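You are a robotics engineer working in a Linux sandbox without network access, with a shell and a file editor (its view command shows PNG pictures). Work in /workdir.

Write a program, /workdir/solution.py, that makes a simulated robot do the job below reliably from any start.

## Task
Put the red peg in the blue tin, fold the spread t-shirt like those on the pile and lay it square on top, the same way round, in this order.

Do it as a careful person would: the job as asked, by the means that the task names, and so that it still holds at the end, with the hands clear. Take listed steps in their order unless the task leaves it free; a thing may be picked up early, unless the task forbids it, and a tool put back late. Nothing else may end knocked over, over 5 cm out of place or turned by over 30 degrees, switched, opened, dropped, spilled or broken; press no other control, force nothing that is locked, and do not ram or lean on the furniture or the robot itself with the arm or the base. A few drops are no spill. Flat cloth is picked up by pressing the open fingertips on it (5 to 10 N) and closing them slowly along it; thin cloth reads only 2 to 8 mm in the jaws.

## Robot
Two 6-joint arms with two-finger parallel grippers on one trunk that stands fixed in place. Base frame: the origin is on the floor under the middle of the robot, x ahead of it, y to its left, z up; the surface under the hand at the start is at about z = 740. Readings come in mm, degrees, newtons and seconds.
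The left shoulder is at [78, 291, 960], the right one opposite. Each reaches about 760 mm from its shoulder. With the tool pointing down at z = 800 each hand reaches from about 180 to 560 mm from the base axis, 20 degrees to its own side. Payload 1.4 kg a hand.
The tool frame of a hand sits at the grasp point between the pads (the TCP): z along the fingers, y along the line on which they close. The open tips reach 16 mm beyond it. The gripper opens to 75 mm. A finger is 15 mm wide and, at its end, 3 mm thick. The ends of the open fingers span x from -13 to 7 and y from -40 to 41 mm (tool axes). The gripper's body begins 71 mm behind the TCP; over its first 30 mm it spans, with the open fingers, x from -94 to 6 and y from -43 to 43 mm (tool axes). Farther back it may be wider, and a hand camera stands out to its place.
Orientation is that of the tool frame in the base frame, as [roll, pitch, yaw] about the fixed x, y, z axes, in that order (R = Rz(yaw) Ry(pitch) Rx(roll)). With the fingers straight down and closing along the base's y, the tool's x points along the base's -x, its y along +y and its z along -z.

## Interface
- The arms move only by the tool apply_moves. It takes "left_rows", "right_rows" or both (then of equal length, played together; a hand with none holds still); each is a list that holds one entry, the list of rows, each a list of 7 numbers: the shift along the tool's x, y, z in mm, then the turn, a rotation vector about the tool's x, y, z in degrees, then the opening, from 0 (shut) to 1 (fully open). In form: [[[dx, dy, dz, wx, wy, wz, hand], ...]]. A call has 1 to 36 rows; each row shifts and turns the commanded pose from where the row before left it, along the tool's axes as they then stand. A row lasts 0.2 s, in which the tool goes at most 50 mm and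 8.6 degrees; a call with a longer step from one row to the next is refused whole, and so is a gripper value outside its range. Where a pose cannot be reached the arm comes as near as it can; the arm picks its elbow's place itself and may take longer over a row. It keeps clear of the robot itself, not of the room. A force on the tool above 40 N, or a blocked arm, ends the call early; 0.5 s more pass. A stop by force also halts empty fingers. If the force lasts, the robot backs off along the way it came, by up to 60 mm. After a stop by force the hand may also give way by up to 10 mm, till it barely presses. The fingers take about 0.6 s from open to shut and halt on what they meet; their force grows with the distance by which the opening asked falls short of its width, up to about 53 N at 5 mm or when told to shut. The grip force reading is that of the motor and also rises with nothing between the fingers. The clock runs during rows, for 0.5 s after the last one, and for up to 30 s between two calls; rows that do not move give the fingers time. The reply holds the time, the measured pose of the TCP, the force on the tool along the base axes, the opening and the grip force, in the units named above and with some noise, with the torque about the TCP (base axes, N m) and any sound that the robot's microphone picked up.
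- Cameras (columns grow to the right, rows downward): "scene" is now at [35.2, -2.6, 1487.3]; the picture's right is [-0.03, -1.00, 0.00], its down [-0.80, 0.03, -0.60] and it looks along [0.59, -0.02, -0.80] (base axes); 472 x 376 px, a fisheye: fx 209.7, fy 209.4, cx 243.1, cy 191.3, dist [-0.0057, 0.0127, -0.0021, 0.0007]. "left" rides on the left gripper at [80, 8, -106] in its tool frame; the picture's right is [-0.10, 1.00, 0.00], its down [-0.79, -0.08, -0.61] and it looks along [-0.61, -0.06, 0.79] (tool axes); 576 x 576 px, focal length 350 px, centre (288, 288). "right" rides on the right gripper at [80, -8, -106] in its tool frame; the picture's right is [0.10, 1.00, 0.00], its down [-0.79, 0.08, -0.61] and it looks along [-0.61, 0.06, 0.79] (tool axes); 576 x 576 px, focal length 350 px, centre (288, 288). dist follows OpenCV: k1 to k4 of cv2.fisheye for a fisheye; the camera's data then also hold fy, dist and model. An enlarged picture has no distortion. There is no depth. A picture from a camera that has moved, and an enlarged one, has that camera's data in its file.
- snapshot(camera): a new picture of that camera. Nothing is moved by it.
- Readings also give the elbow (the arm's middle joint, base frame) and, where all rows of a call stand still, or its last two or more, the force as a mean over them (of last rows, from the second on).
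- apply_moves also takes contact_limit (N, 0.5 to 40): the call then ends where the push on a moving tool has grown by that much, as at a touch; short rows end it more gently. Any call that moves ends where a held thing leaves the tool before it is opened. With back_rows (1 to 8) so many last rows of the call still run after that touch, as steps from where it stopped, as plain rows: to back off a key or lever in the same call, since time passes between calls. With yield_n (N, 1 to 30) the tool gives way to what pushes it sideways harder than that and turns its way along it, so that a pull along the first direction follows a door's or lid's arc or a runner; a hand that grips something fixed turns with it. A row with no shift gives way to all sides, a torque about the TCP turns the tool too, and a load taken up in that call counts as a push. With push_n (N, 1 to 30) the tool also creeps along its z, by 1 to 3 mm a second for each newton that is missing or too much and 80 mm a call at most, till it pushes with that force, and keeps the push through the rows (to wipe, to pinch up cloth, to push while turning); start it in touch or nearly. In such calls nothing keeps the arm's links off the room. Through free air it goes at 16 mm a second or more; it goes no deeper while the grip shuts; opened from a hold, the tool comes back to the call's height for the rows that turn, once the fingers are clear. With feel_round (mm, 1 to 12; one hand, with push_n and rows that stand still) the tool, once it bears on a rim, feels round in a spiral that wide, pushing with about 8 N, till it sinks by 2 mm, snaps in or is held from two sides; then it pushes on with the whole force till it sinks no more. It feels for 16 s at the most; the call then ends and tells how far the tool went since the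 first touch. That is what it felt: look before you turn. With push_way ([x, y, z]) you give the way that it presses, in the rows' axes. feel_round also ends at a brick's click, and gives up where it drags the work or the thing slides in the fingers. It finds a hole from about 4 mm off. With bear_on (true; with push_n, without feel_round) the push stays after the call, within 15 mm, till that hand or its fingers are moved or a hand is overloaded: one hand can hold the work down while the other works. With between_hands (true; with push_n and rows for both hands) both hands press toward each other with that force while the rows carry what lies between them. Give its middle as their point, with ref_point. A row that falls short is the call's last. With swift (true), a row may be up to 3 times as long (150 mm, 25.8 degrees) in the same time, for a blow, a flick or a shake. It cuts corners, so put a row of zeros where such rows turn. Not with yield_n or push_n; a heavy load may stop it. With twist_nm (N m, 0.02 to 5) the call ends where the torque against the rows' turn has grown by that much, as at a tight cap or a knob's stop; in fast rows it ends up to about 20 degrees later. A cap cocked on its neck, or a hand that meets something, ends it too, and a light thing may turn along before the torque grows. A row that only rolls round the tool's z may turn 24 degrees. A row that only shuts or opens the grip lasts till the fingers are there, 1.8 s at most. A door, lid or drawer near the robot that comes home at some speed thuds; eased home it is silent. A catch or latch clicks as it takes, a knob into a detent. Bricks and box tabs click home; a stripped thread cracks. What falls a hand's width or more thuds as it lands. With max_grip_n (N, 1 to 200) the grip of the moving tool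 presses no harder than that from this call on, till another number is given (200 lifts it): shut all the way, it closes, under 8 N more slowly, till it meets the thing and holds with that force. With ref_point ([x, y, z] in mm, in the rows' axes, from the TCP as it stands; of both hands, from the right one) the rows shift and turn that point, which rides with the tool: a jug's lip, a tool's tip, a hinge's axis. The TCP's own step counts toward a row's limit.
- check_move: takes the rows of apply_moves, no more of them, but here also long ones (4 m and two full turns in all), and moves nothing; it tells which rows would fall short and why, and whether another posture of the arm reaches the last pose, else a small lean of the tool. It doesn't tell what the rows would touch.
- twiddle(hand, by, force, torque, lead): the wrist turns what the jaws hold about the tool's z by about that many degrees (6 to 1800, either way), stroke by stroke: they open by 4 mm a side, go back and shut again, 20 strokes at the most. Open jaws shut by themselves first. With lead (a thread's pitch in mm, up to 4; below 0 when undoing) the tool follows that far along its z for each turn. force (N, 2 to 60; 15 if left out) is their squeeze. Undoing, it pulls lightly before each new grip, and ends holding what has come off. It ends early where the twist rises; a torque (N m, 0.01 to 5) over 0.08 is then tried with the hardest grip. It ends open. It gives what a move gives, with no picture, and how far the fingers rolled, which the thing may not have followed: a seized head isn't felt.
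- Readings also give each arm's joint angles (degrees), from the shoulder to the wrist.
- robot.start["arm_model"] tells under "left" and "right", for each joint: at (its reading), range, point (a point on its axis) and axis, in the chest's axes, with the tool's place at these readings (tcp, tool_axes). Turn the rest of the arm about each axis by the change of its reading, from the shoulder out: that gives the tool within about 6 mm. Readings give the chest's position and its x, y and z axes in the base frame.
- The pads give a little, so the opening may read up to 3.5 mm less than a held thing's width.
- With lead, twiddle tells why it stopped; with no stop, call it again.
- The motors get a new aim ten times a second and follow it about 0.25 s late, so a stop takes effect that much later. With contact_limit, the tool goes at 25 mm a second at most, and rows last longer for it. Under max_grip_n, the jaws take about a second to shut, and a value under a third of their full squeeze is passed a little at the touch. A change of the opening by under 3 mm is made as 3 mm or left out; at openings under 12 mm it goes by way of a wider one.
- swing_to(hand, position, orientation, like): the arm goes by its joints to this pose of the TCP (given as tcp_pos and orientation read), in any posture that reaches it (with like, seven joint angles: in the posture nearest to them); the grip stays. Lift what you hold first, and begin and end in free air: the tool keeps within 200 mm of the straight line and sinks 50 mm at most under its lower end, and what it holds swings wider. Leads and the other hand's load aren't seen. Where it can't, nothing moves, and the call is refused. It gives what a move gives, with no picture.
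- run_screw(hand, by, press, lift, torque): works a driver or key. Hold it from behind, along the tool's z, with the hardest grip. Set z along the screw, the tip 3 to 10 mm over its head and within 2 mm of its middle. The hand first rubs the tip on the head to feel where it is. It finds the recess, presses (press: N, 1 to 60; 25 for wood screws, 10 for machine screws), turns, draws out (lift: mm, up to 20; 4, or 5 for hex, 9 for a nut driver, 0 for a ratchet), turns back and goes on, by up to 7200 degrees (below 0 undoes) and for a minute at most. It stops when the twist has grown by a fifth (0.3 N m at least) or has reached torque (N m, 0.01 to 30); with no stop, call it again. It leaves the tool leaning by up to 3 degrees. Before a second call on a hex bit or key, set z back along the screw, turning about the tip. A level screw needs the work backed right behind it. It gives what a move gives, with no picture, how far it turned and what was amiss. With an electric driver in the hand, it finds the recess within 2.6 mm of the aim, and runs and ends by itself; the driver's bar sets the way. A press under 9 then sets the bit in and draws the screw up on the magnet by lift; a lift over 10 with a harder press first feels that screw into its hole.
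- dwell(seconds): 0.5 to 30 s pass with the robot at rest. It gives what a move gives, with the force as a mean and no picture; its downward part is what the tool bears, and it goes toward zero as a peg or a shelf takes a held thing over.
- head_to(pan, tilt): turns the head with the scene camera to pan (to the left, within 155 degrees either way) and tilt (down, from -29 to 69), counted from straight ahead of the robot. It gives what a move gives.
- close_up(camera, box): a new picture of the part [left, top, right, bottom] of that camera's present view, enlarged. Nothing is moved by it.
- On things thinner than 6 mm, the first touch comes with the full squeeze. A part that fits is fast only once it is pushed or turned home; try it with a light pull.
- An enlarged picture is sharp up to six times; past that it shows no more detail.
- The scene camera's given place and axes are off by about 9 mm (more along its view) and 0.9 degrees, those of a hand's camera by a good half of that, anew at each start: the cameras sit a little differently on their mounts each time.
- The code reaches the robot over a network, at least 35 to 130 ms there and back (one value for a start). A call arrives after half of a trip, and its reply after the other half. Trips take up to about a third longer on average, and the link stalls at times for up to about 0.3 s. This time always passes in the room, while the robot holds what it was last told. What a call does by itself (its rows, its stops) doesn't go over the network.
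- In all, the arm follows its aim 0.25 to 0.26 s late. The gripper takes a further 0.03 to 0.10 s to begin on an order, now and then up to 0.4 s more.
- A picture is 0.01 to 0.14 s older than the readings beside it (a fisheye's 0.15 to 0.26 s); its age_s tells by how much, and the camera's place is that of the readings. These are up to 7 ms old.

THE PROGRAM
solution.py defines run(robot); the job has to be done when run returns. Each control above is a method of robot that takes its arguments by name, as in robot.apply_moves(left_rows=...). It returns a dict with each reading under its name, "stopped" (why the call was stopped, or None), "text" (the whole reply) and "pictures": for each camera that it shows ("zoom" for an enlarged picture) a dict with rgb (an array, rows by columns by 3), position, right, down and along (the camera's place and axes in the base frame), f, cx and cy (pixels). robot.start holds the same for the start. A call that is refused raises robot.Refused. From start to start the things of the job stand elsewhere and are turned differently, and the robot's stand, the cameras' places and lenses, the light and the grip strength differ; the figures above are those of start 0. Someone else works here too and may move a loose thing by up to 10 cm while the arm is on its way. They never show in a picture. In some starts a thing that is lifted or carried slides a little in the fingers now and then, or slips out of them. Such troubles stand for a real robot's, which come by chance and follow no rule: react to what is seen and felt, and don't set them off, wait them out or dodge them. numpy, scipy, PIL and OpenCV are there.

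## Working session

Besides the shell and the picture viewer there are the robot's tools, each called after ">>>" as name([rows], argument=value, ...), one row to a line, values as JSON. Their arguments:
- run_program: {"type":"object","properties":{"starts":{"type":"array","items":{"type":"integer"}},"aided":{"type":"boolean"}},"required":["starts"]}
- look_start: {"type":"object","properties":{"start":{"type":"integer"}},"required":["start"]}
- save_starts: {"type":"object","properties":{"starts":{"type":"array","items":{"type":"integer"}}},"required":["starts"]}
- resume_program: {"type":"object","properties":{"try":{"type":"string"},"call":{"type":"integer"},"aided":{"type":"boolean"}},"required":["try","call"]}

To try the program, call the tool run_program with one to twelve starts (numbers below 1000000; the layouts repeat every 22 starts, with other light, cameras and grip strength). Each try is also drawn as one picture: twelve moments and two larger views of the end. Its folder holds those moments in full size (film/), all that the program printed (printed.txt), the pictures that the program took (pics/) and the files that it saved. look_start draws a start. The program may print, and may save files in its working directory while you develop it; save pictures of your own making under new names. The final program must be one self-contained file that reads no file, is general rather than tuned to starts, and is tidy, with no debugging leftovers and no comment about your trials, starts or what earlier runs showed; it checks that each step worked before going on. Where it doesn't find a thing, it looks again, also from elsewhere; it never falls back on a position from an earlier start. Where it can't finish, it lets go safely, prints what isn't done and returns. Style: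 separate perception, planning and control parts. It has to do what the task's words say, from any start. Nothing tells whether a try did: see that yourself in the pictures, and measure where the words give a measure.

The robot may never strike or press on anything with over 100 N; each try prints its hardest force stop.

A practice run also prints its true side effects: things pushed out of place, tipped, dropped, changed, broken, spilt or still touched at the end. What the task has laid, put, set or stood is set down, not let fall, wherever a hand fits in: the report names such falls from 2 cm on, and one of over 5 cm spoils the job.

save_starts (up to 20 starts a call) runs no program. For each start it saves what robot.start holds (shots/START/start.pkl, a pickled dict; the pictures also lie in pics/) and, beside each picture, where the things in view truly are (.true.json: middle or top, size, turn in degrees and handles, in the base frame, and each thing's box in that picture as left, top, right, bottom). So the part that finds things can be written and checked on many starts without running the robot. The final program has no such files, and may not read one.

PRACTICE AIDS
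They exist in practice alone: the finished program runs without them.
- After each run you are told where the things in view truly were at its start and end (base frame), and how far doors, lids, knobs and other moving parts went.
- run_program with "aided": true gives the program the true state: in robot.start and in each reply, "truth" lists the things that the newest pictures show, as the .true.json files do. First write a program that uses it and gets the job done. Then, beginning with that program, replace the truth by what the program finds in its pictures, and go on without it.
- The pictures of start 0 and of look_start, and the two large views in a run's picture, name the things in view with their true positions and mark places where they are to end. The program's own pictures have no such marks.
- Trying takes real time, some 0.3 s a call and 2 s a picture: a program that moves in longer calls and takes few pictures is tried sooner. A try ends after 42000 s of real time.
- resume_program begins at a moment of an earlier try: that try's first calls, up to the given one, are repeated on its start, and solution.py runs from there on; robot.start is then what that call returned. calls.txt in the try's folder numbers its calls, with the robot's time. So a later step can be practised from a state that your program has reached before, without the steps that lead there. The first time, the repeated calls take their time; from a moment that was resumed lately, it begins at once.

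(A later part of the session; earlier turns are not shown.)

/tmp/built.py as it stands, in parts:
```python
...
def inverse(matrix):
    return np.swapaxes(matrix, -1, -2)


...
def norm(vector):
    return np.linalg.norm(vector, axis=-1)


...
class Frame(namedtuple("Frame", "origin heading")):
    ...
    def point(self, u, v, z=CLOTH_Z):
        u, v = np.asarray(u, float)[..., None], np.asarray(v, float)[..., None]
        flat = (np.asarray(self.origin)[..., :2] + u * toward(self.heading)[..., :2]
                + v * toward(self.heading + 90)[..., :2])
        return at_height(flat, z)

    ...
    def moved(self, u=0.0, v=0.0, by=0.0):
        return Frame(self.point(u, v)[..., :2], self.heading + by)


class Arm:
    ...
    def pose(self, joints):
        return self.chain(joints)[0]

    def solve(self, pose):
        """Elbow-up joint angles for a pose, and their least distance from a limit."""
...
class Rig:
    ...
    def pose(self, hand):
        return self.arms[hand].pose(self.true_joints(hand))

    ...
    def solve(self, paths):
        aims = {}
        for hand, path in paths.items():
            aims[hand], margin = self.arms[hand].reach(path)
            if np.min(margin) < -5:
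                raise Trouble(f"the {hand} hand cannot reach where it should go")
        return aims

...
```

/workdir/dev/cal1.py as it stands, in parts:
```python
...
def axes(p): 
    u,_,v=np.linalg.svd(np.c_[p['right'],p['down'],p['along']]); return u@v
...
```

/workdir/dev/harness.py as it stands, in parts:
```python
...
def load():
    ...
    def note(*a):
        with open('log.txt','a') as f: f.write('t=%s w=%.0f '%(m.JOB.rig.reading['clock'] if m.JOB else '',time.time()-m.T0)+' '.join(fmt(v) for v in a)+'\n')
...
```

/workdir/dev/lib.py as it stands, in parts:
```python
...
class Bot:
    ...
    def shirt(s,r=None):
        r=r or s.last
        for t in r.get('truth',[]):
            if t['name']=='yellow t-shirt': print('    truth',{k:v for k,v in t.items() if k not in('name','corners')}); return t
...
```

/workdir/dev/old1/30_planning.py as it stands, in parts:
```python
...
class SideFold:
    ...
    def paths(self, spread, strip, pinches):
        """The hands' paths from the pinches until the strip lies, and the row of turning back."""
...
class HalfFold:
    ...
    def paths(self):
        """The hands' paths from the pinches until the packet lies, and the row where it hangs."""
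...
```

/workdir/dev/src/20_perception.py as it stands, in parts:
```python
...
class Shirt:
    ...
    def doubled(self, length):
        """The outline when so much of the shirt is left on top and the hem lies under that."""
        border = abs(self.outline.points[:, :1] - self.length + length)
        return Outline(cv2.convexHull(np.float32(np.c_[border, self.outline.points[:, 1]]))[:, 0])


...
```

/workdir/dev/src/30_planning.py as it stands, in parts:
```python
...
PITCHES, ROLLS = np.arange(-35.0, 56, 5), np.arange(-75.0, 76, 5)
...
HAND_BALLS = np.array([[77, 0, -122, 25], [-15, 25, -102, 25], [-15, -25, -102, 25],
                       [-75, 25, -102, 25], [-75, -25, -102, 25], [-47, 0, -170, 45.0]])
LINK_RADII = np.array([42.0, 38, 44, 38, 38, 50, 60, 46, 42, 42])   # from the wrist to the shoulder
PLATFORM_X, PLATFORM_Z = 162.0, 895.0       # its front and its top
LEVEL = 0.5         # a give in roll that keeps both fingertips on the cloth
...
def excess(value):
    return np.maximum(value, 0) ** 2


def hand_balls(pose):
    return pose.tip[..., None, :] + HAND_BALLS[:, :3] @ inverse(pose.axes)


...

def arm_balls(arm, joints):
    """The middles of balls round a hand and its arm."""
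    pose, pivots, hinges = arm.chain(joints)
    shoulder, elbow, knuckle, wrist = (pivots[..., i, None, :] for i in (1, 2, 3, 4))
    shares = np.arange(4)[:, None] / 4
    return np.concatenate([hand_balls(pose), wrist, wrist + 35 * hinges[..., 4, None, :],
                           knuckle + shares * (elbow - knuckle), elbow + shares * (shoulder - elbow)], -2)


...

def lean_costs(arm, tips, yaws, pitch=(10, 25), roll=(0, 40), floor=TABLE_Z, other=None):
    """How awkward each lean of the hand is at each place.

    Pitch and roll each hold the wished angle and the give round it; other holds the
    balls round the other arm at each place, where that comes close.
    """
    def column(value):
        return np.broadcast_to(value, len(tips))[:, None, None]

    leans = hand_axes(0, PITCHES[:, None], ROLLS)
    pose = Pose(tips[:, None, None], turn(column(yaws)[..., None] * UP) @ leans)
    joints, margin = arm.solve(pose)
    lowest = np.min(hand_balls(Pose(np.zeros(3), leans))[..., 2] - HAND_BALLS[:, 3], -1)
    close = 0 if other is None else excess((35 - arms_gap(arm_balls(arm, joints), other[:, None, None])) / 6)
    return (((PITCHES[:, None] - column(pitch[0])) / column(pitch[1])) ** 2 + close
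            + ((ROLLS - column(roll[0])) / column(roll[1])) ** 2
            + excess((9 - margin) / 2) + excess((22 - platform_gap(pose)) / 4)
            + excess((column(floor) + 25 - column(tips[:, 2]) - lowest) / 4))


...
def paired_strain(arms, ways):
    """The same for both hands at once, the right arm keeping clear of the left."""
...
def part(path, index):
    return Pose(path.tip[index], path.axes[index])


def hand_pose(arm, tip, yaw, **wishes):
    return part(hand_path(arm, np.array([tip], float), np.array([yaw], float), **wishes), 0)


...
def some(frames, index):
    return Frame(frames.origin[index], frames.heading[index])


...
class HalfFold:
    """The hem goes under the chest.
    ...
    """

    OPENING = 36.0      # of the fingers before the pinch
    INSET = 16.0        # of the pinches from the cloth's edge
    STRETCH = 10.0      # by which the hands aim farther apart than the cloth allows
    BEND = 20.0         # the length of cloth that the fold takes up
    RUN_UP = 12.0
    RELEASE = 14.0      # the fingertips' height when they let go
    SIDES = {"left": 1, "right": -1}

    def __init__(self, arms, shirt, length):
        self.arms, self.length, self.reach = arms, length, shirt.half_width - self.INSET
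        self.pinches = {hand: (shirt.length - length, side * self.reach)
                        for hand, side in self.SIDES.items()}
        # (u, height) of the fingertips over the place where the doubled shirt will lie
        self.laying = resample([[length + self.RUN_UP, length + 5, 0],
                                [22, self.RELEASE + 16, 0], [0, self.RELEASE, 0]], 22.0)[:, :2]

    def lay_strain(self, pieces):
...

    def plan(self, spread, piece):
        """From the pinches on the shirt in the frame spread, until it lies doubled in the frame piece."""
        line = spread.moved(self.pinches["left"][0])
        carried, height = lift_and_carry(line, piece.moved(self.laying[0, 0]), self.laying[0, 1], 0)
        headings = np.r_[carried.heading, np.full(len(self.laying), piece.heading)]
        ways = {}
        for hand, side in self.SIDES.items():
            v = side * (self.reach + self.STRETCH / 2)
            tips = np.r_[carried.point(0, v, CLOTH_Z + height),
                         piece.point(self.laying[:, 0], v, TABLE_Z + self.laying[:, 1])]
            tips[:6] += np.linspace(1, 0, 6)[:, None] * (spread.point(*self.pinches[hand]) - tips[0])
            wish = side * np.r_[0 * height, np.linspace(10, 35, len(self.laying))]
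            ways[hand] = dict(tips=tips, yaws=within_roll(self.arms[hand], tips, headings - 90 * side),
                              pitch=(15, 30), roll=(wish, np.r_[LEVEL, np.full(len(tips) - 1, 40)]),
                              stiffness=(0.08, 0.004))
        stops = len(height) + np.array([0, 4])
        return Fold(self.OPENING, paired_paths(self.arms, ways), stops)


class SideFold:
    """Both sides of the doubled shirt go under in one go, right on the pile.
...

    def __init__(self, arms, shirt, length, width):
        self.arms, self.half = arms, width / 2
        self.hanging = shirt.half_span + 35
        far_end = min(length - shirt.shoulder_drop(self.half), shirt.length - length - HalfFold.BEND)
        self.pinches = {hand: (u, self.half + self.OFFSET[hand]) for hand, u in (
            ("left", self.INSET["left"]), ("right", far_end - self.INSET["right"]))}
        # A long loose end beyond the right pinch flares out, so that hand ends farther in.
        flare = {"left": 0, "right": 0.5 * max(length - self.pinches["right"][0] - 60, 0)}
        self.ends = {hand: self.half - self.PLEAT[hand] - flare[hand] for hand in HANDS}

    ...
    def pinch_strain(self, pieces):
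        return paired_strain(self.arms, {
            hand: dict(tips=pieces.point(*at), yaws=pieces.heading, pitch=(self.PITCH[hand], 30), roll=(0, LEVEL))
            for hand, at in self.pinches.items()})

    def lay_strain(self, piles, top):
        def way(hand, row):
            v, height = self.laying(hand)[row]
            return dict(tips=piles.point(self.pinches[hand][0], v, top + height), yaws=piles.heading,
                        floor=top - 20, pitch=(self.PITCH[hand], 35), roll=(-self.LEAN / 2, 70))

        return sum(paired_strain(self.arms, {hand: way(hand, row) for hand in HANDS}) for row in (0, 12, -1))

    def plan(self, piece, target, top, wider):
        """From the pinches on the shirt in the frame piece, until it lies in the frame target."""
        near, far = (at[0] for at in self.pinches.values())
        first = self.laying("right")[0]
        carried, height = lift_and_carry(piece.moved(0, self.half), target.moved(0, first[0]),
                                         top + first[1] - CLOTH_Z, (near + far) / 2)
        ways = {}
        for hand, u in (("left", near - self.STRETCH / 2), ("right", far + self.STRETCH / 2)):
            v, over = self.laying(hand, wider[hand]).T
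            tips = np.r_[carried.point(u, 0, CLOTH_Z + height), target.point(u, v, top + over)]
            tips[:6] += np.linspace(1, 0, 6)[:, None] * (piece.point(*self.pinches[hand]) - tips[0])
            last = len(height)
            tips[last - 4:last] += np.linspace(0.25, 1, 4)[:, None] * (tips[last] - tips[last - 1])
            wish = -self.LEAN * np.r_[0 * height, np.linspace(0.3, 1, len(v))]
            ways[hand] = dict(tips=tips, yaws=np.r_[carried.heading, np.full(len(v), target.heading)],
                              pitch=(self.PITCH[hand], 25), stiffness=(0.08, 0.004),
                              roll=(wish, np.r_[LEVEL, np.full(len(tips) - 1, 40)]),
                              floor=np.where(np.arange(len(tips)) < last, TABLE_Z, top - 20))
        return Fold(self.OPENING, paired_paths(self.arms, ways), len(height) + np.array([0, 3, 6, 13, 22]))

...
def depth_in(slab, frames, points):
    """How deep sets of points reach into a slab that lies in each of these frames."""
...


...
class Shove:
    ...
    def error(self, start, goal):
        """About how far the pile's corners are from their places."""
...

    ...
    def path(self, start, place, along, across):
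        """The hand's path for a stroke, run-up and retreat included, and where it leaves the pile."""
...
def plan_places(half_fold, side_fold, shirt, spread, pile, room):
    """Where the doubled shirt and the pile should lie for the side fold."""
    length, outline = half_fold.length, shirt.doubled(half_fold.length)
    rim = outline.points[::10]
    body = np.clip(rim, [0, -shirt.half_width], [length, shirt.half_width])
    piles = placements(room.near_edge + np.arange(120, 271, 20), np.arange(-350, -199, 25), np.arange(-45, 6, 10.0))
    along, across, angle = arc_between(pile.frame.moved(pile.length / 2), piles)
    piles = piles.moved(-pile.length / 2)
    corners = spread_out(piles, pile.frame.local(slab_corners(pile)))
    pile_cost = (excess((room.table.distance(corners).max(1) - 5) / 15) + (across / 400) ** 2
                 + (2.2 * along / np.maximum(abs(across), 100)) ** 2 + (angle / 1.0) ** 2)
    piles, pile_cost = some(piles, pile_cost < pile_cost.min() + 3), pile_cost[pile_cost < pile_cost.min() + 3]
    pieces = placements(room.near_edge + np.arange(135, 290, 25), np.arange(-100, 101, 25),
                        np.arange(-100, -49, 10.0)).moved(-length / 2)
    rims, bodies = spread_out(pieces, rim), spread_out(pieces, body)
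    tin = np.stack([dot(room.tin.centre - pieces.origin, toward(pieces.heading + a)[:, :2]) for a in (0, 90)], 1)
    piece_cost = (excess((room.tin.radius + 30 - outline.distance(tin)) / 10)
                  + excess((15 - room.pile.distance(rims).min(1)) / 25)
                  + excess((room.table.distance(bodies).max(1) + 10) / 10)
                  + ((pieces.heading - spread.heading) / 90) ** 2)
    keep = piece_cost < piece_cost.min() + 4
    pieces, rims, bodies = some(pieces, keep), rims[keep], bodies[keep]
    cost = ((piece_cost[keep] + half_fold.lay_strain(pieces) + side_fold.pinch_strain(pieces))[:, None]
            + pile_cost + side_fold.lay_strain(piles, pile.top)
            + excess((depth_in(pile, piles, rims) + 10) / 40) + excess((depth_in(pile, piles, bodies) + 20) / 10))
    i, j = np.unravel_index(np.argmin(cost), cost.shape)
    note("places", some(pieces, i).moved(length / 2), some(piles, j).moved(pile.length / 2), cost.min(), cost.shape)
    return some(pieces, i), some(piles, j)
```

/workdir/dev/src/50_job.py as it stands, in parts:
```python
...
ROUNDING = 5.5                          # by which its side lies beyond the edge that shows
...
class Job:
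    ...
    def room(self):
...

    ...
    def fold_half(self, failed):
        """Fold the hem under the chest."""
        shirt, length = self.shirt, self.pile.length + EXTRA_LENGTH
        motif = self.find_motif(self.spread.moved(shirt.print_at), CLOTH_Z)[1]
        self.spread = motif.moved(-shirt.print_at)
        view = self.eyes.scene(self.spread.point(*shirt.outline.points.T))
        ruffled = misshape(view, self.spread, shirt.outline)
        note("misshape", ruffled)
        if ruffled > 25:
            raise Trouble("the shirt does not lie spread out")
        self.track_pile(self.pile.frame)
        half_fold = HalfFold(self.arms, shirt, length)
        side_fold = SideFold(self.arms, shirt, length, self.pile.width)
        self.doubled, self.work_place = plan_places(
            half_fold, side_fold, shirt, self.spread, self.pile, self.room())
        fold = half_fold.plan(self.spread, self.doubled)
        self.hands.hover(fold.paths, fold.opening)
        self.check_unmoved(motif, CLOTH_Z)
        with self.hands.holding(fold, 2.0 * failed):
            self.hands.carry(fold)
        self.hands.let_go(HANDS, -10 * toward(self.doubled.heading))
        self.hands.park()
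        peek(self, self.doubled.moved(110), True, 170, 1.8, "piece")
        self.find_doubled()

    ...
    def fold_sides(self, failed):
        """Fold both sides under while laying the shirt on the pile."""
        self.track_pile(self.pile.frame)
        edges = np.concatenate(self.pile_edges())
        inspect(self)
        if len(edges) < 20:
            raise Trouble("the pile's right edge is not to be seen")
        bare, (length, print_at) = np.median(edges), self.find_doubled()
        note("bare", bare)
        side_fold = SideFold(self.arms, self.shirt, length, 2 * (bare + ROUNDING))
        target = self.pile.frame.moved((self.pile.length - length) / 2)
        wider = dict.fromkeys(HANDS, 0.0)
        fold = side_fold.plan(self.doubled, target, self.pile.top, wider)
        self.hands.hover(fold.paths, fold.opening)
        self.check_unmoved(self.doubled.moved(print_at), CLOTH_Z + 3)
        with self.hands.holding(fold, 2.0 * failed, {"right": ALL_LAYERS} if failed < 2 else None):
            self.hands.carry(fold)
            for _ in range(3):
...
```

View /workdir/view/m.png

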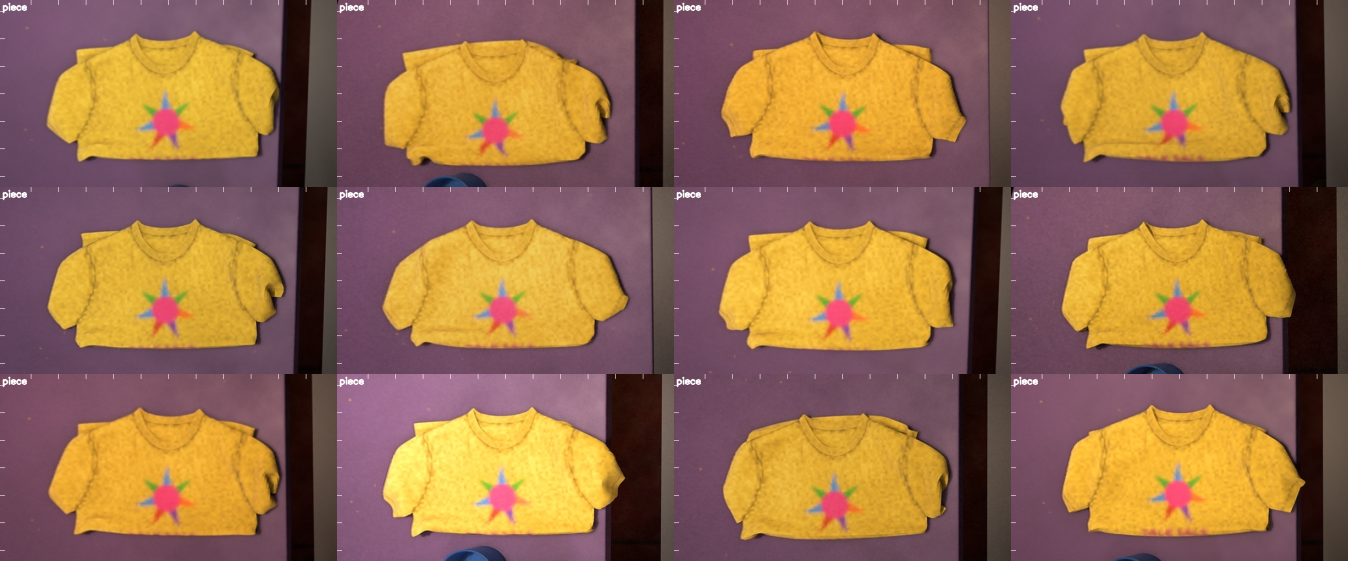

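```bash
cd /workdir; cat > dev/t7.py <<'E'
import sys;sys.path.insert(0,'/workdir/dev')
from harness import *
m=load()
for d in sorted(glob.glob('/workdir/runs/02[67]_*')):
    f=glob.glob(d+'/ck_fetchpile*')
    if not f: continue
    j=pickle.load(open(f[0],'rb'))
    sf=m.SideFold(j.arms,j.shirt,229,188);arm=j.arms['left']
    p=m.hand_pose(arm,j.doubled.point(*sf.pinches['left']),j.doubled.heading,pitch=(25,25),roll=(0,.5))
    b=m.hand_balls(p);c=b[0]
    print(d[-8:],'pitch',round(np.degrees(np.arccos(-p.axes[2,2]))),'tip',p.tip,'cam',c,'tin',j.tin.centre,'horizontal',round(m.norm(c[:2]-j.tin.centre)-50),'tipdist',round(m.norm(p.tip[:2]-j.tin.centre)-50),'above rim',round(c[2]-785))
E
python3 dev/t7.py; grep -n "t=25[2-6]" runs/027_start331/calls.log | cut -c1-200
```

```text
start308 pitch 30 tip [564.8  85.7 742.5] cam [561.4 213.3 809.7] tin [426.4 215. ] horizontal 85 tipdist 139 above rim 25
start310 pitch 25 tip [551.5 110.  742.5] cam [547.3 231.2 820.5] tin [590.6 224.8] horizontal -6 tipdist 71 above rim 36
start312 pitch 30 tip [564.5  88.2 742.5] cam [562.3 215.8 809.7] tin [510.  180.8] horizontal 13 tipdist 58 above rim 25
start313 pitch 40 tip [573.4  78.5 742.5] cam [573.4 216.  786.5] tin [439.9 226.2] horizontal 84 tipdist 149 above rim 1
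start315 pitch 25 tip [560.3 108.  742.5] cam [555.  229.2 820.5] tin [355.1 265.4] horizontal 153 tipdist 209 above rim 36
start318 pitch 40 tip [571.3  79.5 742.5] cam [570.1 216.9 786.5] tin [480.9 214.4] horizontal 39 tipdist 112 above rim 1
start320 pitch 25 tip [545.3  86.5 742.5] cam [542.1 207.8 820.5] tin [498.2 171.2] horizontal 7 tipdist 47 above rim 36
start322 pitch 40 tip [575.7  86.8 742.5] cam [573.3 224.1 786.5] tin [558.  179.9] horizontal -3 tipdist 45 above rim 1
start323 pitch 40 tip [576.6  83.8 742.5] cam [575.4 221.2 786.5] tin [517.1 169.9] horizontal 28 tipdist 55 above rim 1
start324 pitch 30 tip [556.8  62.  742.5] cam [553.4 189.6 809.7] tin [553.5 178.3] horizontal -39 tipdist 66 above rim 25
start326 pitch 35 tip [567.  103.1 742.5] cam [568.1 236.1 798.3] tin [385.  245.2] horizontal 133 tipdist 181 above rim 13
start327 pitch 35 tip [566.7  78.3 742.5] cam [565.6 211.3 798.3] tin [489.5 198.3] horizontal 27 tipdist 93 above rim 13
start330 pitch 25 tip [541.5 104.1 742.5] cam [539.4 225.4 820.5] tin [428.7 214.6] horizontal 61 tipdist 108 above rim 36
start331 pitch 40 tip [579.3  88.3 742.5] cam [582.9 225.7 786.5] tin [543.1 167.9] horizontal 20 tipdist 37 above rim 1
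start333 pitch 25 tip [551.  102.6 742.5] cam [556.3 223.8 820.5] tin [468.1 275.2] horizontal 52 tipdist 141 above rim 36
start335 pitch 25 tip [549.8 104.8 742.5] cam [547.6 226.2 820.5] tin [440.4 224.8] horizontal 57 tipdist 112 above rim 36
start336 pitch 30 tip [566.6 105.9 742.5] cam [565.5 233.6 809.7] tin [364.6 269.9] horizontal 154 tipdist 210 above rim 25
start337 pitch 25 tip [556.2 105.8 742.5] cam [554.1 227.1 820.5] tin [349.  263.6] horizontal 158 tipdist 211 above rim 36
start339 pitch 30 tip [564.7 108.6 742.5] cam [564.7 236.3 809.7] tin [348.7 258.3] horizontal 167 tipdist 213 above rim 25
start341 pitch 40 tip [568.9  29.2 742.5] cam [566.5 166.6 786.5] tin [507.8 129.1] horizontal 20 tipdist 67 above rim 1
start343 pitch 25 tip [549.3 104.2 742.5] cam [551.4 225.5 820.5] tin [587.7 271.2] horizontal 8 tipdist 121 above rim 36
start345 pitch 35 tip [570.8  79.2 742.5] cam [568.5 212.2 798.3] tin [518.2 167.5] horizontal 17 tipdist 53 above rim 13
start350 pitch 25 tip [555.9 112.7 742.5] cam [554.9 234.  820.5] tin [355.2 242.3] horizontal 150 tipdist 189 above rim 36
start351 pitch 25 tip [539.7  83.3 742.5] cam [540.7 204.7 820.5] tin [513.9 185.2] horizontal -17 tipdist 55 above rim 36
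168:apply_moves t=252.4 dt=0.7 real=15 rows=[1] left joints allow a turn about the tool's z of: [40.0, -30.0]
169:close_up t=252.4 dt=0.0 real=2 rows=[] 3.95 times; it has an f, cx and cy of its own
170:apply_moves t=253.7 dt=1.3 real=24 rows=[3, 3] left joints allow a turn about the tool's z of: [30.0, -10.0] | right joints allow a turn about the tool's z of: [10.0, -20.0]
171:apply_moves t=256.7 dt=3.0 real=85 rows=[12, 12] left joints allow a turn about the tool's z of: [30.0, -40.0] | right joints allow a turn about the tool's z of: [0.0, -30.0]
```

View /workdir/runs/027_start331/film.png

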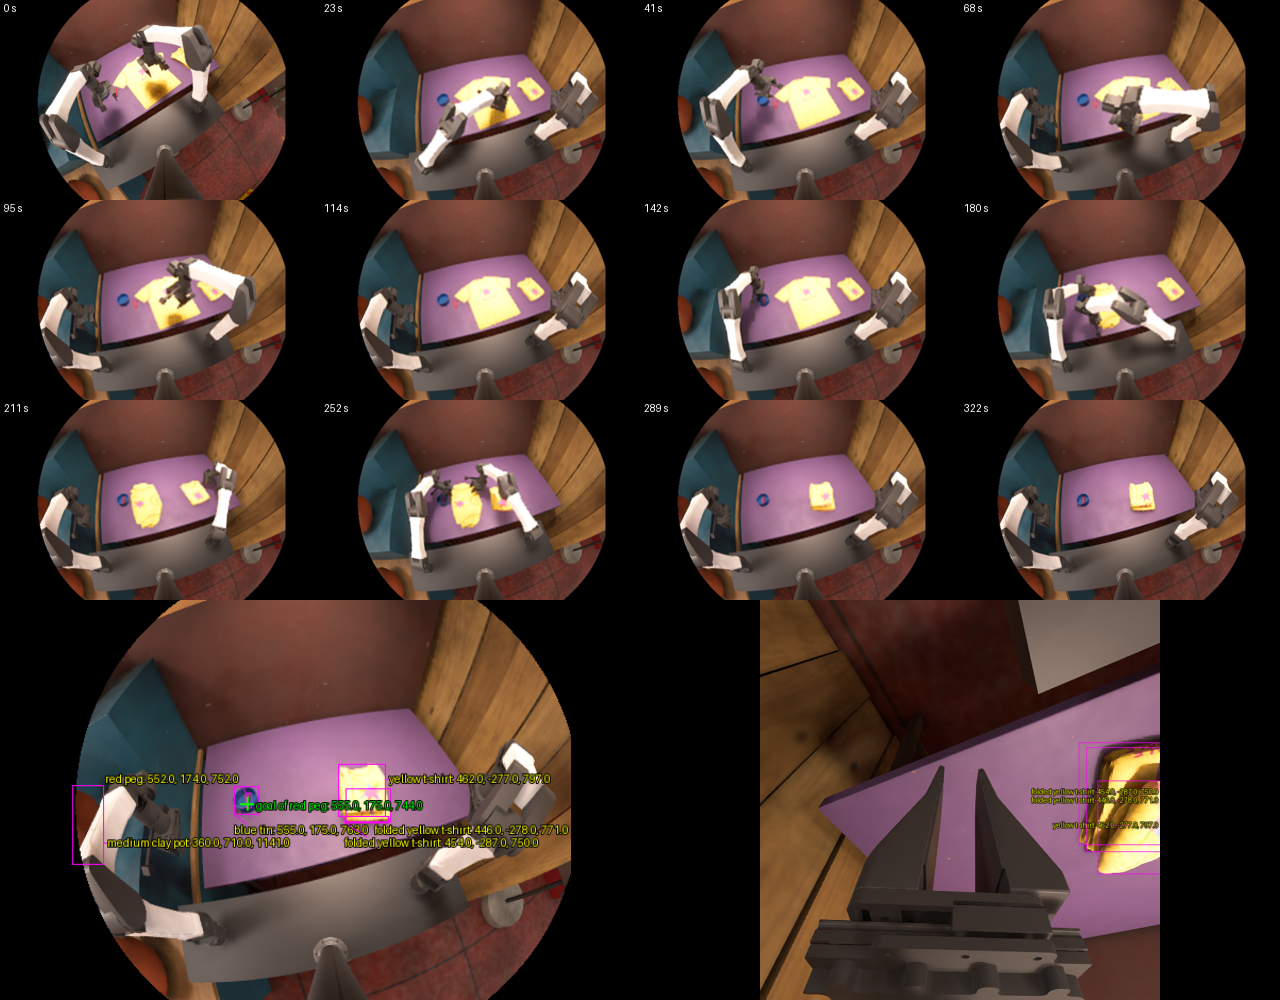

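```bash
cd /workdir; for d in runs/02[67]_*; do python3 - $d <<'E'
import sys,re
d=sys.argv[1];L=[l.split(' ',2)[-1].strip() for l in open(d+'/log.txt')]
i=[k for k,l in enumerate(L) if l.startswith('doubled')][0]
print(d[-3:],[l for l in L if l.startswith('places')][0][7:],'|',L[i-1],'|',L[i][8:])
E
done
```

```text
308 ([466.2 -25. ] -90.0) ([ 411.2 -275. ] -15.0) 4.3 (160 327) | motif [-1.   2.1] 1.50 0.96 | ([466.3 103.1] -88.5) 233.1 (72.0 72.0)
310 ([449.2   0. ] -90.0) ([ 439.2 -250. ] -5.0) 4.7 (148 260) | motif [-4.  6.] 2.00 0.94 | ([452.9 126.5] -88.0) 228.3 (69.0 66.0)
312 ([467.6 -25. ] -90.0) ([ 422.6 -275. ] -5.0) 4.9 (124 316) | motif [ 2. -0.] 1.00 0.92 | ([466.2 106.5] -89.0) 240.2 (78.0 79.0)
313 ([467.4 -25. ] -90.0) ([ 432.4 -275. ] -5.0) 4.9 (177 280) | motif [2. 8.] 0.00 0.97 | ([475.4  98.5] -90.0) 232.0 (72.0 69.0)
315 ([456.3   0. ] -90.0) ([ 376.3 -250. ] -15.0) 4.1 (226 309) | motif [-1.9  8.1] 2.50 0.98 | ([461.5 123.7] -87.5) 229.3 (70.0 65.0)
318 ([461.7 -25. ] -90.0) ([ 416.7 -275. ] -5.0) 4.3 (159 321) | motif [-2. 12.] 0.50 0.94 | ([473.1  98.6] -89.5) 227.3 (69.0 65.0)
320 ([446.6 -25. ] -90.0) ([ 456.6 -275. ] -5.0) 5.8 (98 208) | motif [-6.  2.] 1.50 0.96 | ([446.8 103.9] -88.5) 230.9 (74.0 68.0)
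322 ([461.5 -25. ] -90.0) ([ 416.5 -275. ] -15.0) 4.5 (100 325) | motif [-5. 17.] 1.00 0.92 | ([477.3 105. ] -89.0) 232.3 (74.0 68.0)
323 ([474. -25.] -90.0) ([ 429. -275.] -5.0) 6.7 (104 318) | motif [-7.  5.] 0.50 0.92 | ([478.4 102.9] -89.5) 228.5 (69.0 65.0)
324 ([459.5 -50. ] -90.0) ([ 424.5 -300. ] 5.0) 5.3 (100 297) | motif [9. 1.] 1.50 0.97 | ([458.3  79.4] -88.5) 245.0 (86.0 83.0)
326 ([460.6   0. ] -90.0) ([ 455.6 -250. ] -5.0) 5.0 (209 263) | motif [0. 8.] -0.50 0.96 | ([469.2 124. ] -90.5) 231.0 (70.0 69.0)
327 ([459.1 -25. ] -90.0) ([ 414.1 -275. ] -5.0) 4.5 (146 322) | motif [ 1. 10.] 0.50 0.95 | ([468.6  97.4] -89.5) 229.8 (70.0 66.0)
330 ([439.3   0. ] -90.0) ([ 389.3 -250. ] -15.0) 4.2 (160 327) | motif [-3.  5.] 1.00 0.97 | ([443.2 122.4] -89.0) 227.7 (69.0 66.0)
331 ([460.2 -25. ] -90.0) ([ 425.2 -275. ] -15.0) 4.9 (91 315) | motif [-17.  20.] -1.50 0.93 | ([481.9 110.9] -91.5) 226.7 (59.0 65.0)
333 ([449.9   0. ] -90.0) ([ 369.9 -275. ] -25.0) 4.0 (211 321) | motif [-3.  1.] -2.50 0.99 | ([453.9 126.9] -92.5) 231.9 (64.0 69.0)
335 ([441.5   0. ] -90.0) ([ 431.5 -250. ] -5.0) 4.9 (176 276) | motif [-6. 11.] 1.00 0.96 | ([451.4 123.1] -89.0) 226.9 (71.0 63.0)
336 ([462.1   0. ] -90.0) ([ 387.1 -250. ] -15.0) 3.6 (229 320) | motif [-4.  7.] 0.50 0.98 | ([468.5 125. ] -89.5) 228.9 (69.0 68.0)
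337 ([454.1   0. ] -90.0) ([ 394.1 -250. ] -15.0) 4.0 (242 307) | motif [-3.  5.] 1.00 0.98 | ([457.9 124. ] -89.0) 230.0 (71.0 66.0)
339 ([459.7   0. ] -90.0) ([ 384.7 -250. ] -15.0) 3.8 (225 304) | motif [-10.   7.] 0.00 0.98 | ([466.7 128.6] -90.0) 227.4 (67.0 64.0)
341 ([467.7 -75. ] -90.0) ([ 442.7 -300. ] -5.0) 6.6 (67 299) | motif [-6.  4.] 1.00 0.94 | ([470.5  47.5] -89.0) 224.9 (68.0 64.0)
343 ([446.5   0. ] -90.0) ([ 436.5 -275. ] -5.0) 4.5 (208 289) | motif [-6.  4.] -1.00 0.97 | ([451.6 125.9] -91.0) 228.5 (67.0 65.0)
345 ([466.6 -25. ] -90.0) ([ 421.6 -275. ] -5.0) 5.1 (101 317) | motif [-6.  7.] 1.00 0.91 | ([472.5  97.5] -89.0) 224.8 (69.0 64.0)
350 ([443.3   0. ] -90.0) ([ 413.3 -250. ] -15.0) 4.3 (221 300) | motif [-15.  15.] 0.50 0.98 | ([457.8 131.8] -89.5) 224.7 (60.0 60.0)
351 ([438.2 -25. ] -90.0) ([ 388.2 -275. ] -15.0) 5.0 (114 322) | motif [-1.  3.] -0.50 0.96 | ([441.9 104.2] -90.5) 237.4 (72.0 75.0)
```

```bash
cd /workdir; mkdir -p dev/old6; cp dev/src/* dev/old6/; python3 - <<'E'
import re
p='/workdir/dev/src/30_planning.py';s=open(p).read()
def rep(a,b,n=1):
    global s
    assert s.count(a)==n,(a,s.count(a));s=s.replace(a,b)
rep('''LINK_RADII =''','''FINGER_BALLS = np.array([[-3, 36, -45, 16], [-3, -36, -45, 16], [-3, 45, -80, 20], [-3, -45, -80, 20.0]])
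LINK_RADII =''')
rep('''def hand_balls(pose):
    return pose.tip[..., None, :] + HAND_BALLS[:, :3] @ inverse(pose.axes)
''','''def hand_balls(pose, parts=HAND_BALLS):
    return pose.tip[..., None, :] + parts[:, :3] @ inverse(pose.axes)
''')
rep('''def arm_balls(arm, joints):''','''def tin_gap(pose, tin):
    """How far a hand with open fingers stays from the tin."""
    parts = np.r_[HAND_BALLS, FINGER_BALLS]
    balls = hand_balls(pose, parts)
    beside, over = norm(balls[..., :2] - tin.centre) - tin.radius, balls[..., 2] - TABLE_Z - tin.height
    return np.min(np.maximum(beside, over) - parts[:, 3], -1)


def arm_balls(arm, joints):''')
rep('floor=TABLE_Z, other=None):','floor=TABLE_Z, other=None, tin=None):')
rep('''    return (((PITCHES[:, None] - column(pitch[0])) / column(pitch[1])) ** 2 + close
''','''    if tin is not None:
        close = close + excess((18 - tin_gap(pose, tin)) / 7)
    return (((PITCHES[:, None] - column(pitch[0])) / column(pitch[1])) ** 2 + close
''')
rep('''    def __init__(self, arms, shirt, length):
        self.arms, self.length, self.reach = arms, length, shirt.half_width - self.INSET
''','''    def __init__(self, arms, shirt, length, tin):
        self.arms, self.length, self.tin = arms, length, tin
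        self.reach = shirt.half_width - self.INSET
''')
rep('''                              stiffness=(0.08, 0.004))
        stops''','''                              stiffness=(0.08, 0.004), tin=self.tin)
        stops''')
rep('''    def __init__(self, arms, shirt, length, width):
        self.arms, self.half = arms, width / 2
''','''    def __init__(self, arms, shirt, length, width, tin):
        self.arms, self.half, self.tin = arms, width / 2, tin
''')
rep('''        return paired_strain(self.arms, {
            hand: dict(tips=pieces.point(*at), yaws=pieces.heading, pitch=(self.PITCH[hand], 30), roll=(0, LEVEL))
            for hand, at in self.pinches.items()})
''','''        tin = self.tin._replace(radius=self.tin.radius + 15)    # the shirt never lands quite as planned
        return paired_strain(self.arms, {
            hand: dict(tips=pieces.point(*at), yaws=pieces.heading, tin=tin,
                       pitch=(self.PITCH[hand], 30), roll=(0, LEVEL))
            for hand, at in self.pinches.items()})
''')
rep('''pitch=(self.PITCH[hand], 25), stiffness=(0.08, 0.004),
''','''pitch=(self.PITCH[hand], 25), stiffness=(0.08, 0.004), tin=self.tin,
''')
rep('''        last_placeholder''','',0)
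rep('''    def plan(self, spread, piece):
        """From the pinches on the shirt in the frame spread, until it lies doubled in the frame piece."""
        line = spread.moved(self.pinches["left"][0])
''','''    def plan(self, spread, piece):
        """From the pinches on the shirt in the frame spread, until it lies doubled in the frame piece."""
        line, piece = spread.moved(self.pinches["left"][0]), piece.moved(*-self.DRIFT)
''')
rep('''    SIDES = {"left": 1, "right": -1}
''','''    DRIFT = np.array([-4.0, 6.0])       # (u, v) by which the cloth ends off the hands' aim
    SIDES = {"left": 1, "right": -1}
''')
open(p,'w').write(s)
p='/workdir/dev/src/50_job.py';s=open(p).read()
rep('HalfFold(self.arms, shirt, length)','HalfFold(self.arms, shirt, length, self.tin)')
rep('length, self.pile.width)','length, self.pile.width, self.tin)')
rep('2 * (bare + ROUNDING))','2 * (bare + ROUNDING), self.tin)')
open(p,'w').write(s)
E
cat > dev/t7.py <<'E'
import sys;sys.path.insert(0,'/workdir/dev')
from harness import *
from multiprocessing import Pool
m=load();N=[];m.note=lambda *a:N.append(a)
def one(d):
    j=pickle.load(open(glob.glob(d+'/ck_pegtotin*')[0],'rb'));L=j.pile.length+5;t=time.process_time()
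    hf=m.HalfFold(j.arms,j.shirt,L,j.tin);sf=m.SideFold(j.arms,j.shirt,L,188,j.tin)
    piece,work=m.plan_places(hf,sf,j.shirt,j.spread,j.pile,j.room());t=time.process_time()-t
    f1=hf.plan(j.spread,piece);f2=sf.plan(piece.moved(-6,6),work,782,dict(left=0,right=0))
    p=m.part(f2.paths['left'],0)
    old=[l.split('places ')[1].strip() for l in open(d+'/log.txt') if 'places' in l][0]
    return ' '.join(map(str,[d[-3:],old.rsplit(' (',1)[0],'=>',N[-1][1].origin,N[-1][1].heading,N[-1][2].origin,N[-1][2].heading,round(N[-1][3],1),'pitch',round(np.degrees(np.arccos(-p.axes[2,2]))),'tipdist',round(m.norm(p.tip[:2]-j.tin.centre)-50),'gaps',[round(m.tin_gap(f.paths['left'],j.tin).min()) for f in (f1,f2)],'margins',[round(j.arms[h].solve(f.paths[h])[1].min()) for f in (f1,f2) for h in m.HANDS],round(t)]))
with Pool(4) as P:
    for r in P.map(one,sorted(glob.glob('/workdir/runs/02[67]_*'))): print(r)
E
nproc; time python3 dev/t7.py
```

```text
2
308 ([466.2 -25. ] -90.0) ([ 411.2 -275. ] -15.0) 4.3 => [441.2   0. ] -90.0 [ 391.2 -250. ] -15.0 4.3 pitch 35 tipdist 116 gaps [47, 31] margins [12, 12, 6, 8] 6
310 ([449.2   0. ] -90.0) ([ 439.2 -250. ] -5.0) 4.7 => [449.2 -25. ] -90.0 [ 439.2 -275. ] -5.0 5.0 pitch 25 tipdist 106 gaps [28, 15] margins [11, 12, 8, 6] 6
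312 ([467.6 -25. ] -90.0) ([ 422.6 -275. ] -5.0) 4.9 => [442.6 -25. ] -90.0 [ 422.6 -275. ] -5.0 7.4 pitch 25 tipdist 62 gaps [12, 18] margins [12, 11, 9, 8] 7
313 ([467.4 -25. ] -90.0) ([ 432.4 -275. ] -5.0) 4.9 => [442.4   0. ] -90.0 [ 432.4 -250. ] -5.0 5.0 pitch 35 tipdist 116 gaps [42, 29] margins [11, 10, 7, 8] 6
315 ([456.3   0. ] -90.0) ([ 376.3 -250. ] -15.0) 4.1 => [456.4   0. ] -90.0 [ 376.4 -250. ] -15.0 4.1 pitch 30 tipdist 213 gaps [78, 123] margins [9, 11, 5, 6] 7
318 ([461.7 -25. ] -90.0) ([ 416.7 -275. ] -5.0) 4.3 => [461.7   0. ] -90.0 [ 416.7 -250. ] -5.0 5.3 pitch 30 tipdist 93 gaps [17, 9] margins [12, 12, 8, 7] 7
320 ([446.6 -25. ] -90.0) ([ 456.6 -275. ] -5.0) 5.8 => [421.6 -50. ] -90.0 [ 456.6 -275. ] 5.0 6.0 pitch 25 tipdist 73 gaps [14, 18] margins [10, 9, 8, 6] 4
322 ([461.5 -25. ] -90.0) ([ 416.5 -275. ] -15.0) 4.5 => [461.5 -25. ] -90.0 [ 416.5 -275. ] -5.0 6.7 pitch 30 tipdist 55 gaps [2, 8] margins [9, 12, 5, 7] 6
323 ([474. -25.] -90.0) ([ 429. -275.] -5.0) 6.7 => [474. -25.] -90.0 [ 449. -275.] -5.0 20.6 pitch 40 tipdist 62 gaps [11, 1] margins [8, 10, 5, 6] 6
324 ([459.5 -50. ] -90.0) ([ 424.5 -300. ] 5.0) 5.3 => [434.5 -25. ] -90.0 [ 424.5 -275. ] -5.0 5.7 pitch 25 tipdist 55 gaps [3, 16] margins [11, 11, 6, 6] 6
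326 ([460.6   0. ] -90.0) ([ 455.6 -250. ] -5.0) 5.0 => [460.6   0. ] -90.0 [ 455.6 -250. ] -5.0 5.0 pitch 35 tipdist 181 gaps [74, 90] margins [7, 12, 7, 8] 6
327 ([459.1 -25. ] -90.0) ([ 414.1 -275. ] -5.0) 4.5 => [459.1   0. ] -90.0 [ 414.1 -250. ] -15.0 5.4 pitch 30 tipdist 73 gaps [12, 5] margins [9, 12, 7, 6] 6
330 ([439.3   0. ] -90.0) ([ 389.3 -250. ] -15.0) 4.2 => [439.3   0. ] -90.0 [ 409.3 -250. ] -15.0 4.2 pitch 35 tipdist 113 gaps [42, 27] margins [12, 12, 6, 7] 7
331 ([460.2 -25. ] -90.0) ([ 425.2 -275. ] -15.0) 4.9 => [435.2 -50. ] -90.0 [ 425.2 -300. ] -5.0 5.1 pitch 30 tipdist 69 gaps [9, 7] margins [8, 11, 4, 9] 6
333 ([449.9   0. ] -90.0) ([ 369.9 -275. ] -25.0) 4.0 => [449.9   0. ] -90.0 [ 369.9 -275. ] -25.0 4.2 pitch 35 tipdist 146 gaps [63, 18] margins [11, 9, 7, 7] 7
335 ([441.5   0. ] -90.0) ([ 431.5 -250. ] -5.0) 4.9 => [441.5   0. ] -90.0 [ 431.5 -250. ] -5.0 4.9 pitch 35 tipdist 113 gaps [38, 27] margins [13, 10, 7, 7] 7
336 ([462.1   0. ] -90.0) ([ 387.1 -250. ] -15.0) 3.6 => [437.1   0. ] -90.0 [ 407.1 -250. ] -15.0 3.8 pitch 35 tipdist 196 gaps [70, 99] margins [11, 12, 5, 8] 8
337 ([454.1   0. ] -90.0) ([ 394.1 -250. ] -15.0) 4.0 => [454.1   0. ] -90.0 [ 394.1 -250. ] -15.0 4.1 pitch 35 tipdist 216 gaps [79, 125] margins [8, 8, 5, 7] 7
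339 ([459.7   0. ] -90.0) ([ 384.7 -250. ] -15.0) 3.8 => [459.7   0. ] -90.0 [ 384.7 -250. ] -15.0 3.9 pitch 30 tipdist 217 gaps [50, 126] margins [13, 13, 5, 7] 7
341 ([467.7 -75. ] -90.0) ([ 442.7 -300. ] -5.0) 6.6 => [442.7 -75. ] -90.0 [ 442.7 -300. ] 5.0 12.0 pitch 30 tipdist 62 gaps [11, 4] margins [6, 11, 7, 9] 5
343 ([446.5   0. ] -90.0) ([ 436.5 -275. ] -5.0) 4.5 => [446.5 -50. ] -90.0 [ 416.5 -275. ] -5.0 4.7 pitch 35 tipdist 175 gaps [29, 20] margins [13, 11, 6, 9] 6
345 ([466.6 -25. ] -90.0) ([ 421.6 -275. ] -5.0) 5.1 => [441.6 -50. ] -90.0 [ 441.6 -300. ] -5.0 8.5 pitch 25 tipdist 71 gaps [7, 17] margins [9, 11, 7, 9] 6
350 ([443.3   0. ] -90.0) ([ 413.3 -250. ] -15.0) 4.3 => [443.3   0. ] -90.0 [ 413.3 -250. ] -15.0 4.3 pitch 30 tipdist 190 gaps [40, 104] margins [12, 11, 7, 5] 7
351 ([438.2 -25. ] -90.0) ([ 388.2 -275. ] -15.0) 5.0 => [438.2 -25. ] -90.0 [ 408.2 -275. ] -15.0 5.0 pitch 25 tipdist 64 gaps [13, 18] margins [8, 11, 7, 9] 6
real	1m30.767s
user	2m46.112s
sys	0m9.668s
```

```bash
cd /workdir; sed -i 's/excess((18 - tin_gap(pose, tin)) \/ 7)/excess((12 - tin_gap(pose, tin)) \/ 7)/; s/self.tin.radius + 15)    # the shirt/self.tin.radius + 12)    # the shirt/' dev/src/30_planning.py
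python3 - <<'E'
p='/workdir/dev/src/30_planning.py';s=open(p).read()
s=s.replace('''    note("places",''','''    note("parts", piece_cost[keep][i], half_fold.lay_strain(some(pieces, [i])), side_fold.pinch_strain(some(pieces, [i])), pile_cost[j], side_fold.lay_strain(some(piles, [j]), pile.top), depth_in(pile, piles, rims)[i, j], depth_in(pile, piles, bodies)[i, j], room.near_edge, room.tin.centre)
    note("places",''')
open(p,'w').write(s)
p='/workdir/dev/t7.py';s=open(p).read()
s=s.replace("round(t)]))","round(t),'\\n     ',*[np.round(x,1) for x in N[-2][1:]]]))").replace("sorted(glob.glob('/workdir/runs/02[67]_*'))","[glob.glob('/workdir/runs/02[67]_start%s'%a)[0] for a in sys.argv[1:]]")
open(p,'w').write(s)
E
python3 dev/t7.py 312 320 322 323 324 331 341 345
```

```text
312 ([467.6 -25. ] -90.0) ([ 422.6 -275. ] -5.0) 4.9 => [442.6 -25. ] -90.0 [ 422.6 -275. ] -5.0 7.1 pitch 30 tipdist 62 gaps [9, 7] margins [11, 11, 9, 8] 7 
      3.3 [0.5] [0.4] 0.8 [2.] -39.9 -39.9 282.6 [510.  180.8]
320 ([446.6 -25. ] -90.0) ([ 456.6 -275. ] -5.0) 5.8 => [421.6 -50. ] -90.0 [ 456.6 -275. ] 5.0 6.0 pitch 30 tipdist 73 gaps [14, 7] margins [10, 9, 8, 6] 4 
      1.1 [0.8] [0.4] 1.2 [2.4] -17.8 -17.8 236.6 [498.2 171.2]
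322 ([461.5 -25. ] -90.0) ([ 416.5 -275. ] -15.0) 4.5 => [461.5 -25. ] -90.0 [ 416.5 -275. ] -5.0 4.9 pitch 35 tipdist 55 gaps [-4, -4] margins [9, 12, 8, 7] 6 
      1.1 [0.5] [0.8] 0.5 [1.9] -36.5 -36.5 276.5 [558.  179.9]
323 ([474. -25.] -90.0) ([ 429. -275.] -5.0) 6.7 => [474. -25.] -90.0 [ 449. -275.] -5.0 16.7 pitch 40 tipdist 62 gaps [11, 1] margins [8, 10, 5, 6] 7 
      1.1 [0.6] [12.1] 0.8 [2.2] -37.8 -37.8 289.0 [517.1 169.9]
324 ([459.5 -50. ] -90.0) ([ 424.5 -300. ] 5.0) 5.3 => [434.5 -25. ] -90.0 [ 424.5 -275. ] -5.0 5.4 pitch 30 tipdist 55 gaps [0, 5] margins [11, 11, 6, 6] 6 
      1.1 [0.7] [0.4] 1.0 [2.1] -32.4 -32.4 224.5 [553.5 178.3]
331 ([460.2 -25. ] -90.0) ([ 425.2 -275. ] -15.0) 4.9 => [435.2 -50. ] -90.0 [ 425.2 -300. ] -5.0 5.1 pitch 30 tipdist 69 gaps [7, 7] margins [8, 11, 4, 9] 6 
      1.1 [0.7] [0.4] 0.6 [2.3] -32.4 -32.4 225.2 [543.1 167.9]
341 ([467.7 -75. ] -90.0) ([ 442.7 -300. ] -5.0) 6.6 => [442.7 -75. ] -90.0 [ 442.7 -300. ] 5.0 9.2 pitch 30 tipdist 62 gaps [11, 4] margins [6, 11, 7, 9] 6 
      3.3 [0.7] [1.8] 1.0 [2.3] -16.4 -16.4 282.7 [507.8 129.1]
345 ([466.6 -25. ] -90.0) ([ 421.6 -275. ] -5.0) 5.1 => [441.6 -50. ] -90.0 [ 441.6 -300. ] -5.0 8.5 pitch 30 tipdist 71 gaps [7, 6] margins [9, 11, 7, 9] 7 
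      4.3 [0.6] [0.4] 0.7 [2.4] -35.7 -35.7 281.6 [518.2 167.5]
```

```bash
cd /workdir; cat > dev/t8.py <<'E'
import sys;sys.path.insert(0,'/workdir/dev')
from harness import *
m=load()
for d in sorted(glob.glob('/workdir/runs/02[67]_*')):
    j=pickle.load(open(glob.glob(d+'/ck_fetchpile*')[0],'rb'));arm=j.arms['left']
    T=np.loadtxt(d+'/track.txt');T=T[T[:,0]==1]
    L=[l for l in open(d+'/log.txt')];out=[]
    for l in ([l for l in L if ' carried ' in l][2],[l for l in L if ' pressed ' in l][-1]):
        t=float(l.split()[0][2:]);q=T[np.argmin(abs(T[:,1]-t))][8:14];p=arm.pose(q+arm.error(q))
        parts=np.r_[m.HAND_BALLS,m.FINGER_BALLS];b=m.hand_balls(p,parts)
        be,ov=m.norm(b[:,:2]-j.tin.centre)-50,b[:,2]-785;g=np.maximum(be,ov)-parts[:,3];k=g.argmin()
        out.append('lean %2.0f part %d gap %3.0f (beside %3.0f over %3.0f) %s'%(np.degrees(np.arccos(-p.axes[2,2])),k,g[k],be[k],ov[k],l.split('l:(')[1].split(')')[0]) if g[k]<25 else '-')
    if out!=['-','-']: print(d[-3:],' | '.join(out))
E
python3 dev/t8.py
```

```text
310 lean 33 part 9 gap   4 (beside  24 over  16) [-4.8  1.4  0.9] 2.40 | lean 36 part 0 gap -12 (beside  -0 over  13) [ 0.9 -2.4 11.8] 7.7
312 lean 39 part 9 gap  -7 (beside   8 over  13) [-5.3  1.2  5.8] 2.50 | lean 36 part 0 gap -11 (beside  14 over  11) [ 1.8 -2.8 10.9] 8.9
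318 lean 36 part 2 gap  23 (beside  48 over  45) [-8.4  2.8  4.6] 2.80 | lean 36 part 0 gap  11 (beside  36 over  14) [ 1.2 -1.5 13.2] 6.7
320 lean 32 part 9 gap   4 (beside  -3 over  24) [-8.1 -0.6  8.3] 3.0 | lean 36 part 0 gap  -9 (beside  16 over  14) [ 2.4 -0.9 14.2] 5.7
322 lean 37 part 7 gap -13 (beside   3 over  -7) [-4.4  1.2  7.7] 2.70 | lean 35 part 0 gap -11 (beside -11 over  14) [ 0.7 -2.1 13.2] 8.3
323 lean 37 part 9 gap  -4 (beside   3 over  16) [-6.2 -3.1  8.1] 2.80 | lean 36 part 0 gap  -2 (beside  23 over  15) [ 3.1 -2.4 13.4] 6.2
324 lean 37 part 9 gap  -4 (beside   1 over  16) [-3.3  1.7  7.5] 2.30 | lean 36 part 0 gap -14 (beside -36 over  11) [ 2.4 -2.7 10. ] 6.4
327 lean 37 part 9 gap   9 (beside  29 over  12) [-6.4 -1.8  3.8] 2.50 | lean 36 part 0 gap  -2 (beside  23 over  13) [ 1.9 -4.9 13.1] 7.9
331 lean 37 part 7 gap -12 (beside   4 over  -7) [-2.  -1.9  7.8] 3.1 | lean 41 part 7 gap -10 (beside   6 over   1) [ 9.8 -5.1 20.3] 6.4
333 - | lean 30 part 0 gap  23 (beside  48 over  28) [-1.2 -1.1 15.5] 6.9
341 lean 39 part 9 gap  -6 (beside  14 over   9) [-4.8 -0.1  2.1] 2.30 | lean 41 part 0 gap  -8 (beside  17 over  -1) [ 2.5 -5.7 11.8] 7.0
343 - | lean 35 part 0 gap -10 (beside   2 over  15) [ 0.6 -1.4 13.4] 5.9
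345 lean 43 part 9 gap -15 (beside  -5 over   5) [-3.5  0.3  4.9] 2.30 | lean 36 part 0 gap  -4 (beside  21 over  14) [ 4.4 -1.7 14.3] 8.7
351 lean 32 part 9 gap  -1 (beside  -7 over  19) [-4.6  1.1  3.3] 2.10 | lean 36 part 0 gap -13 (beside  -9 over  12) [ 2.2 -2.2 10.7] 6.2
```

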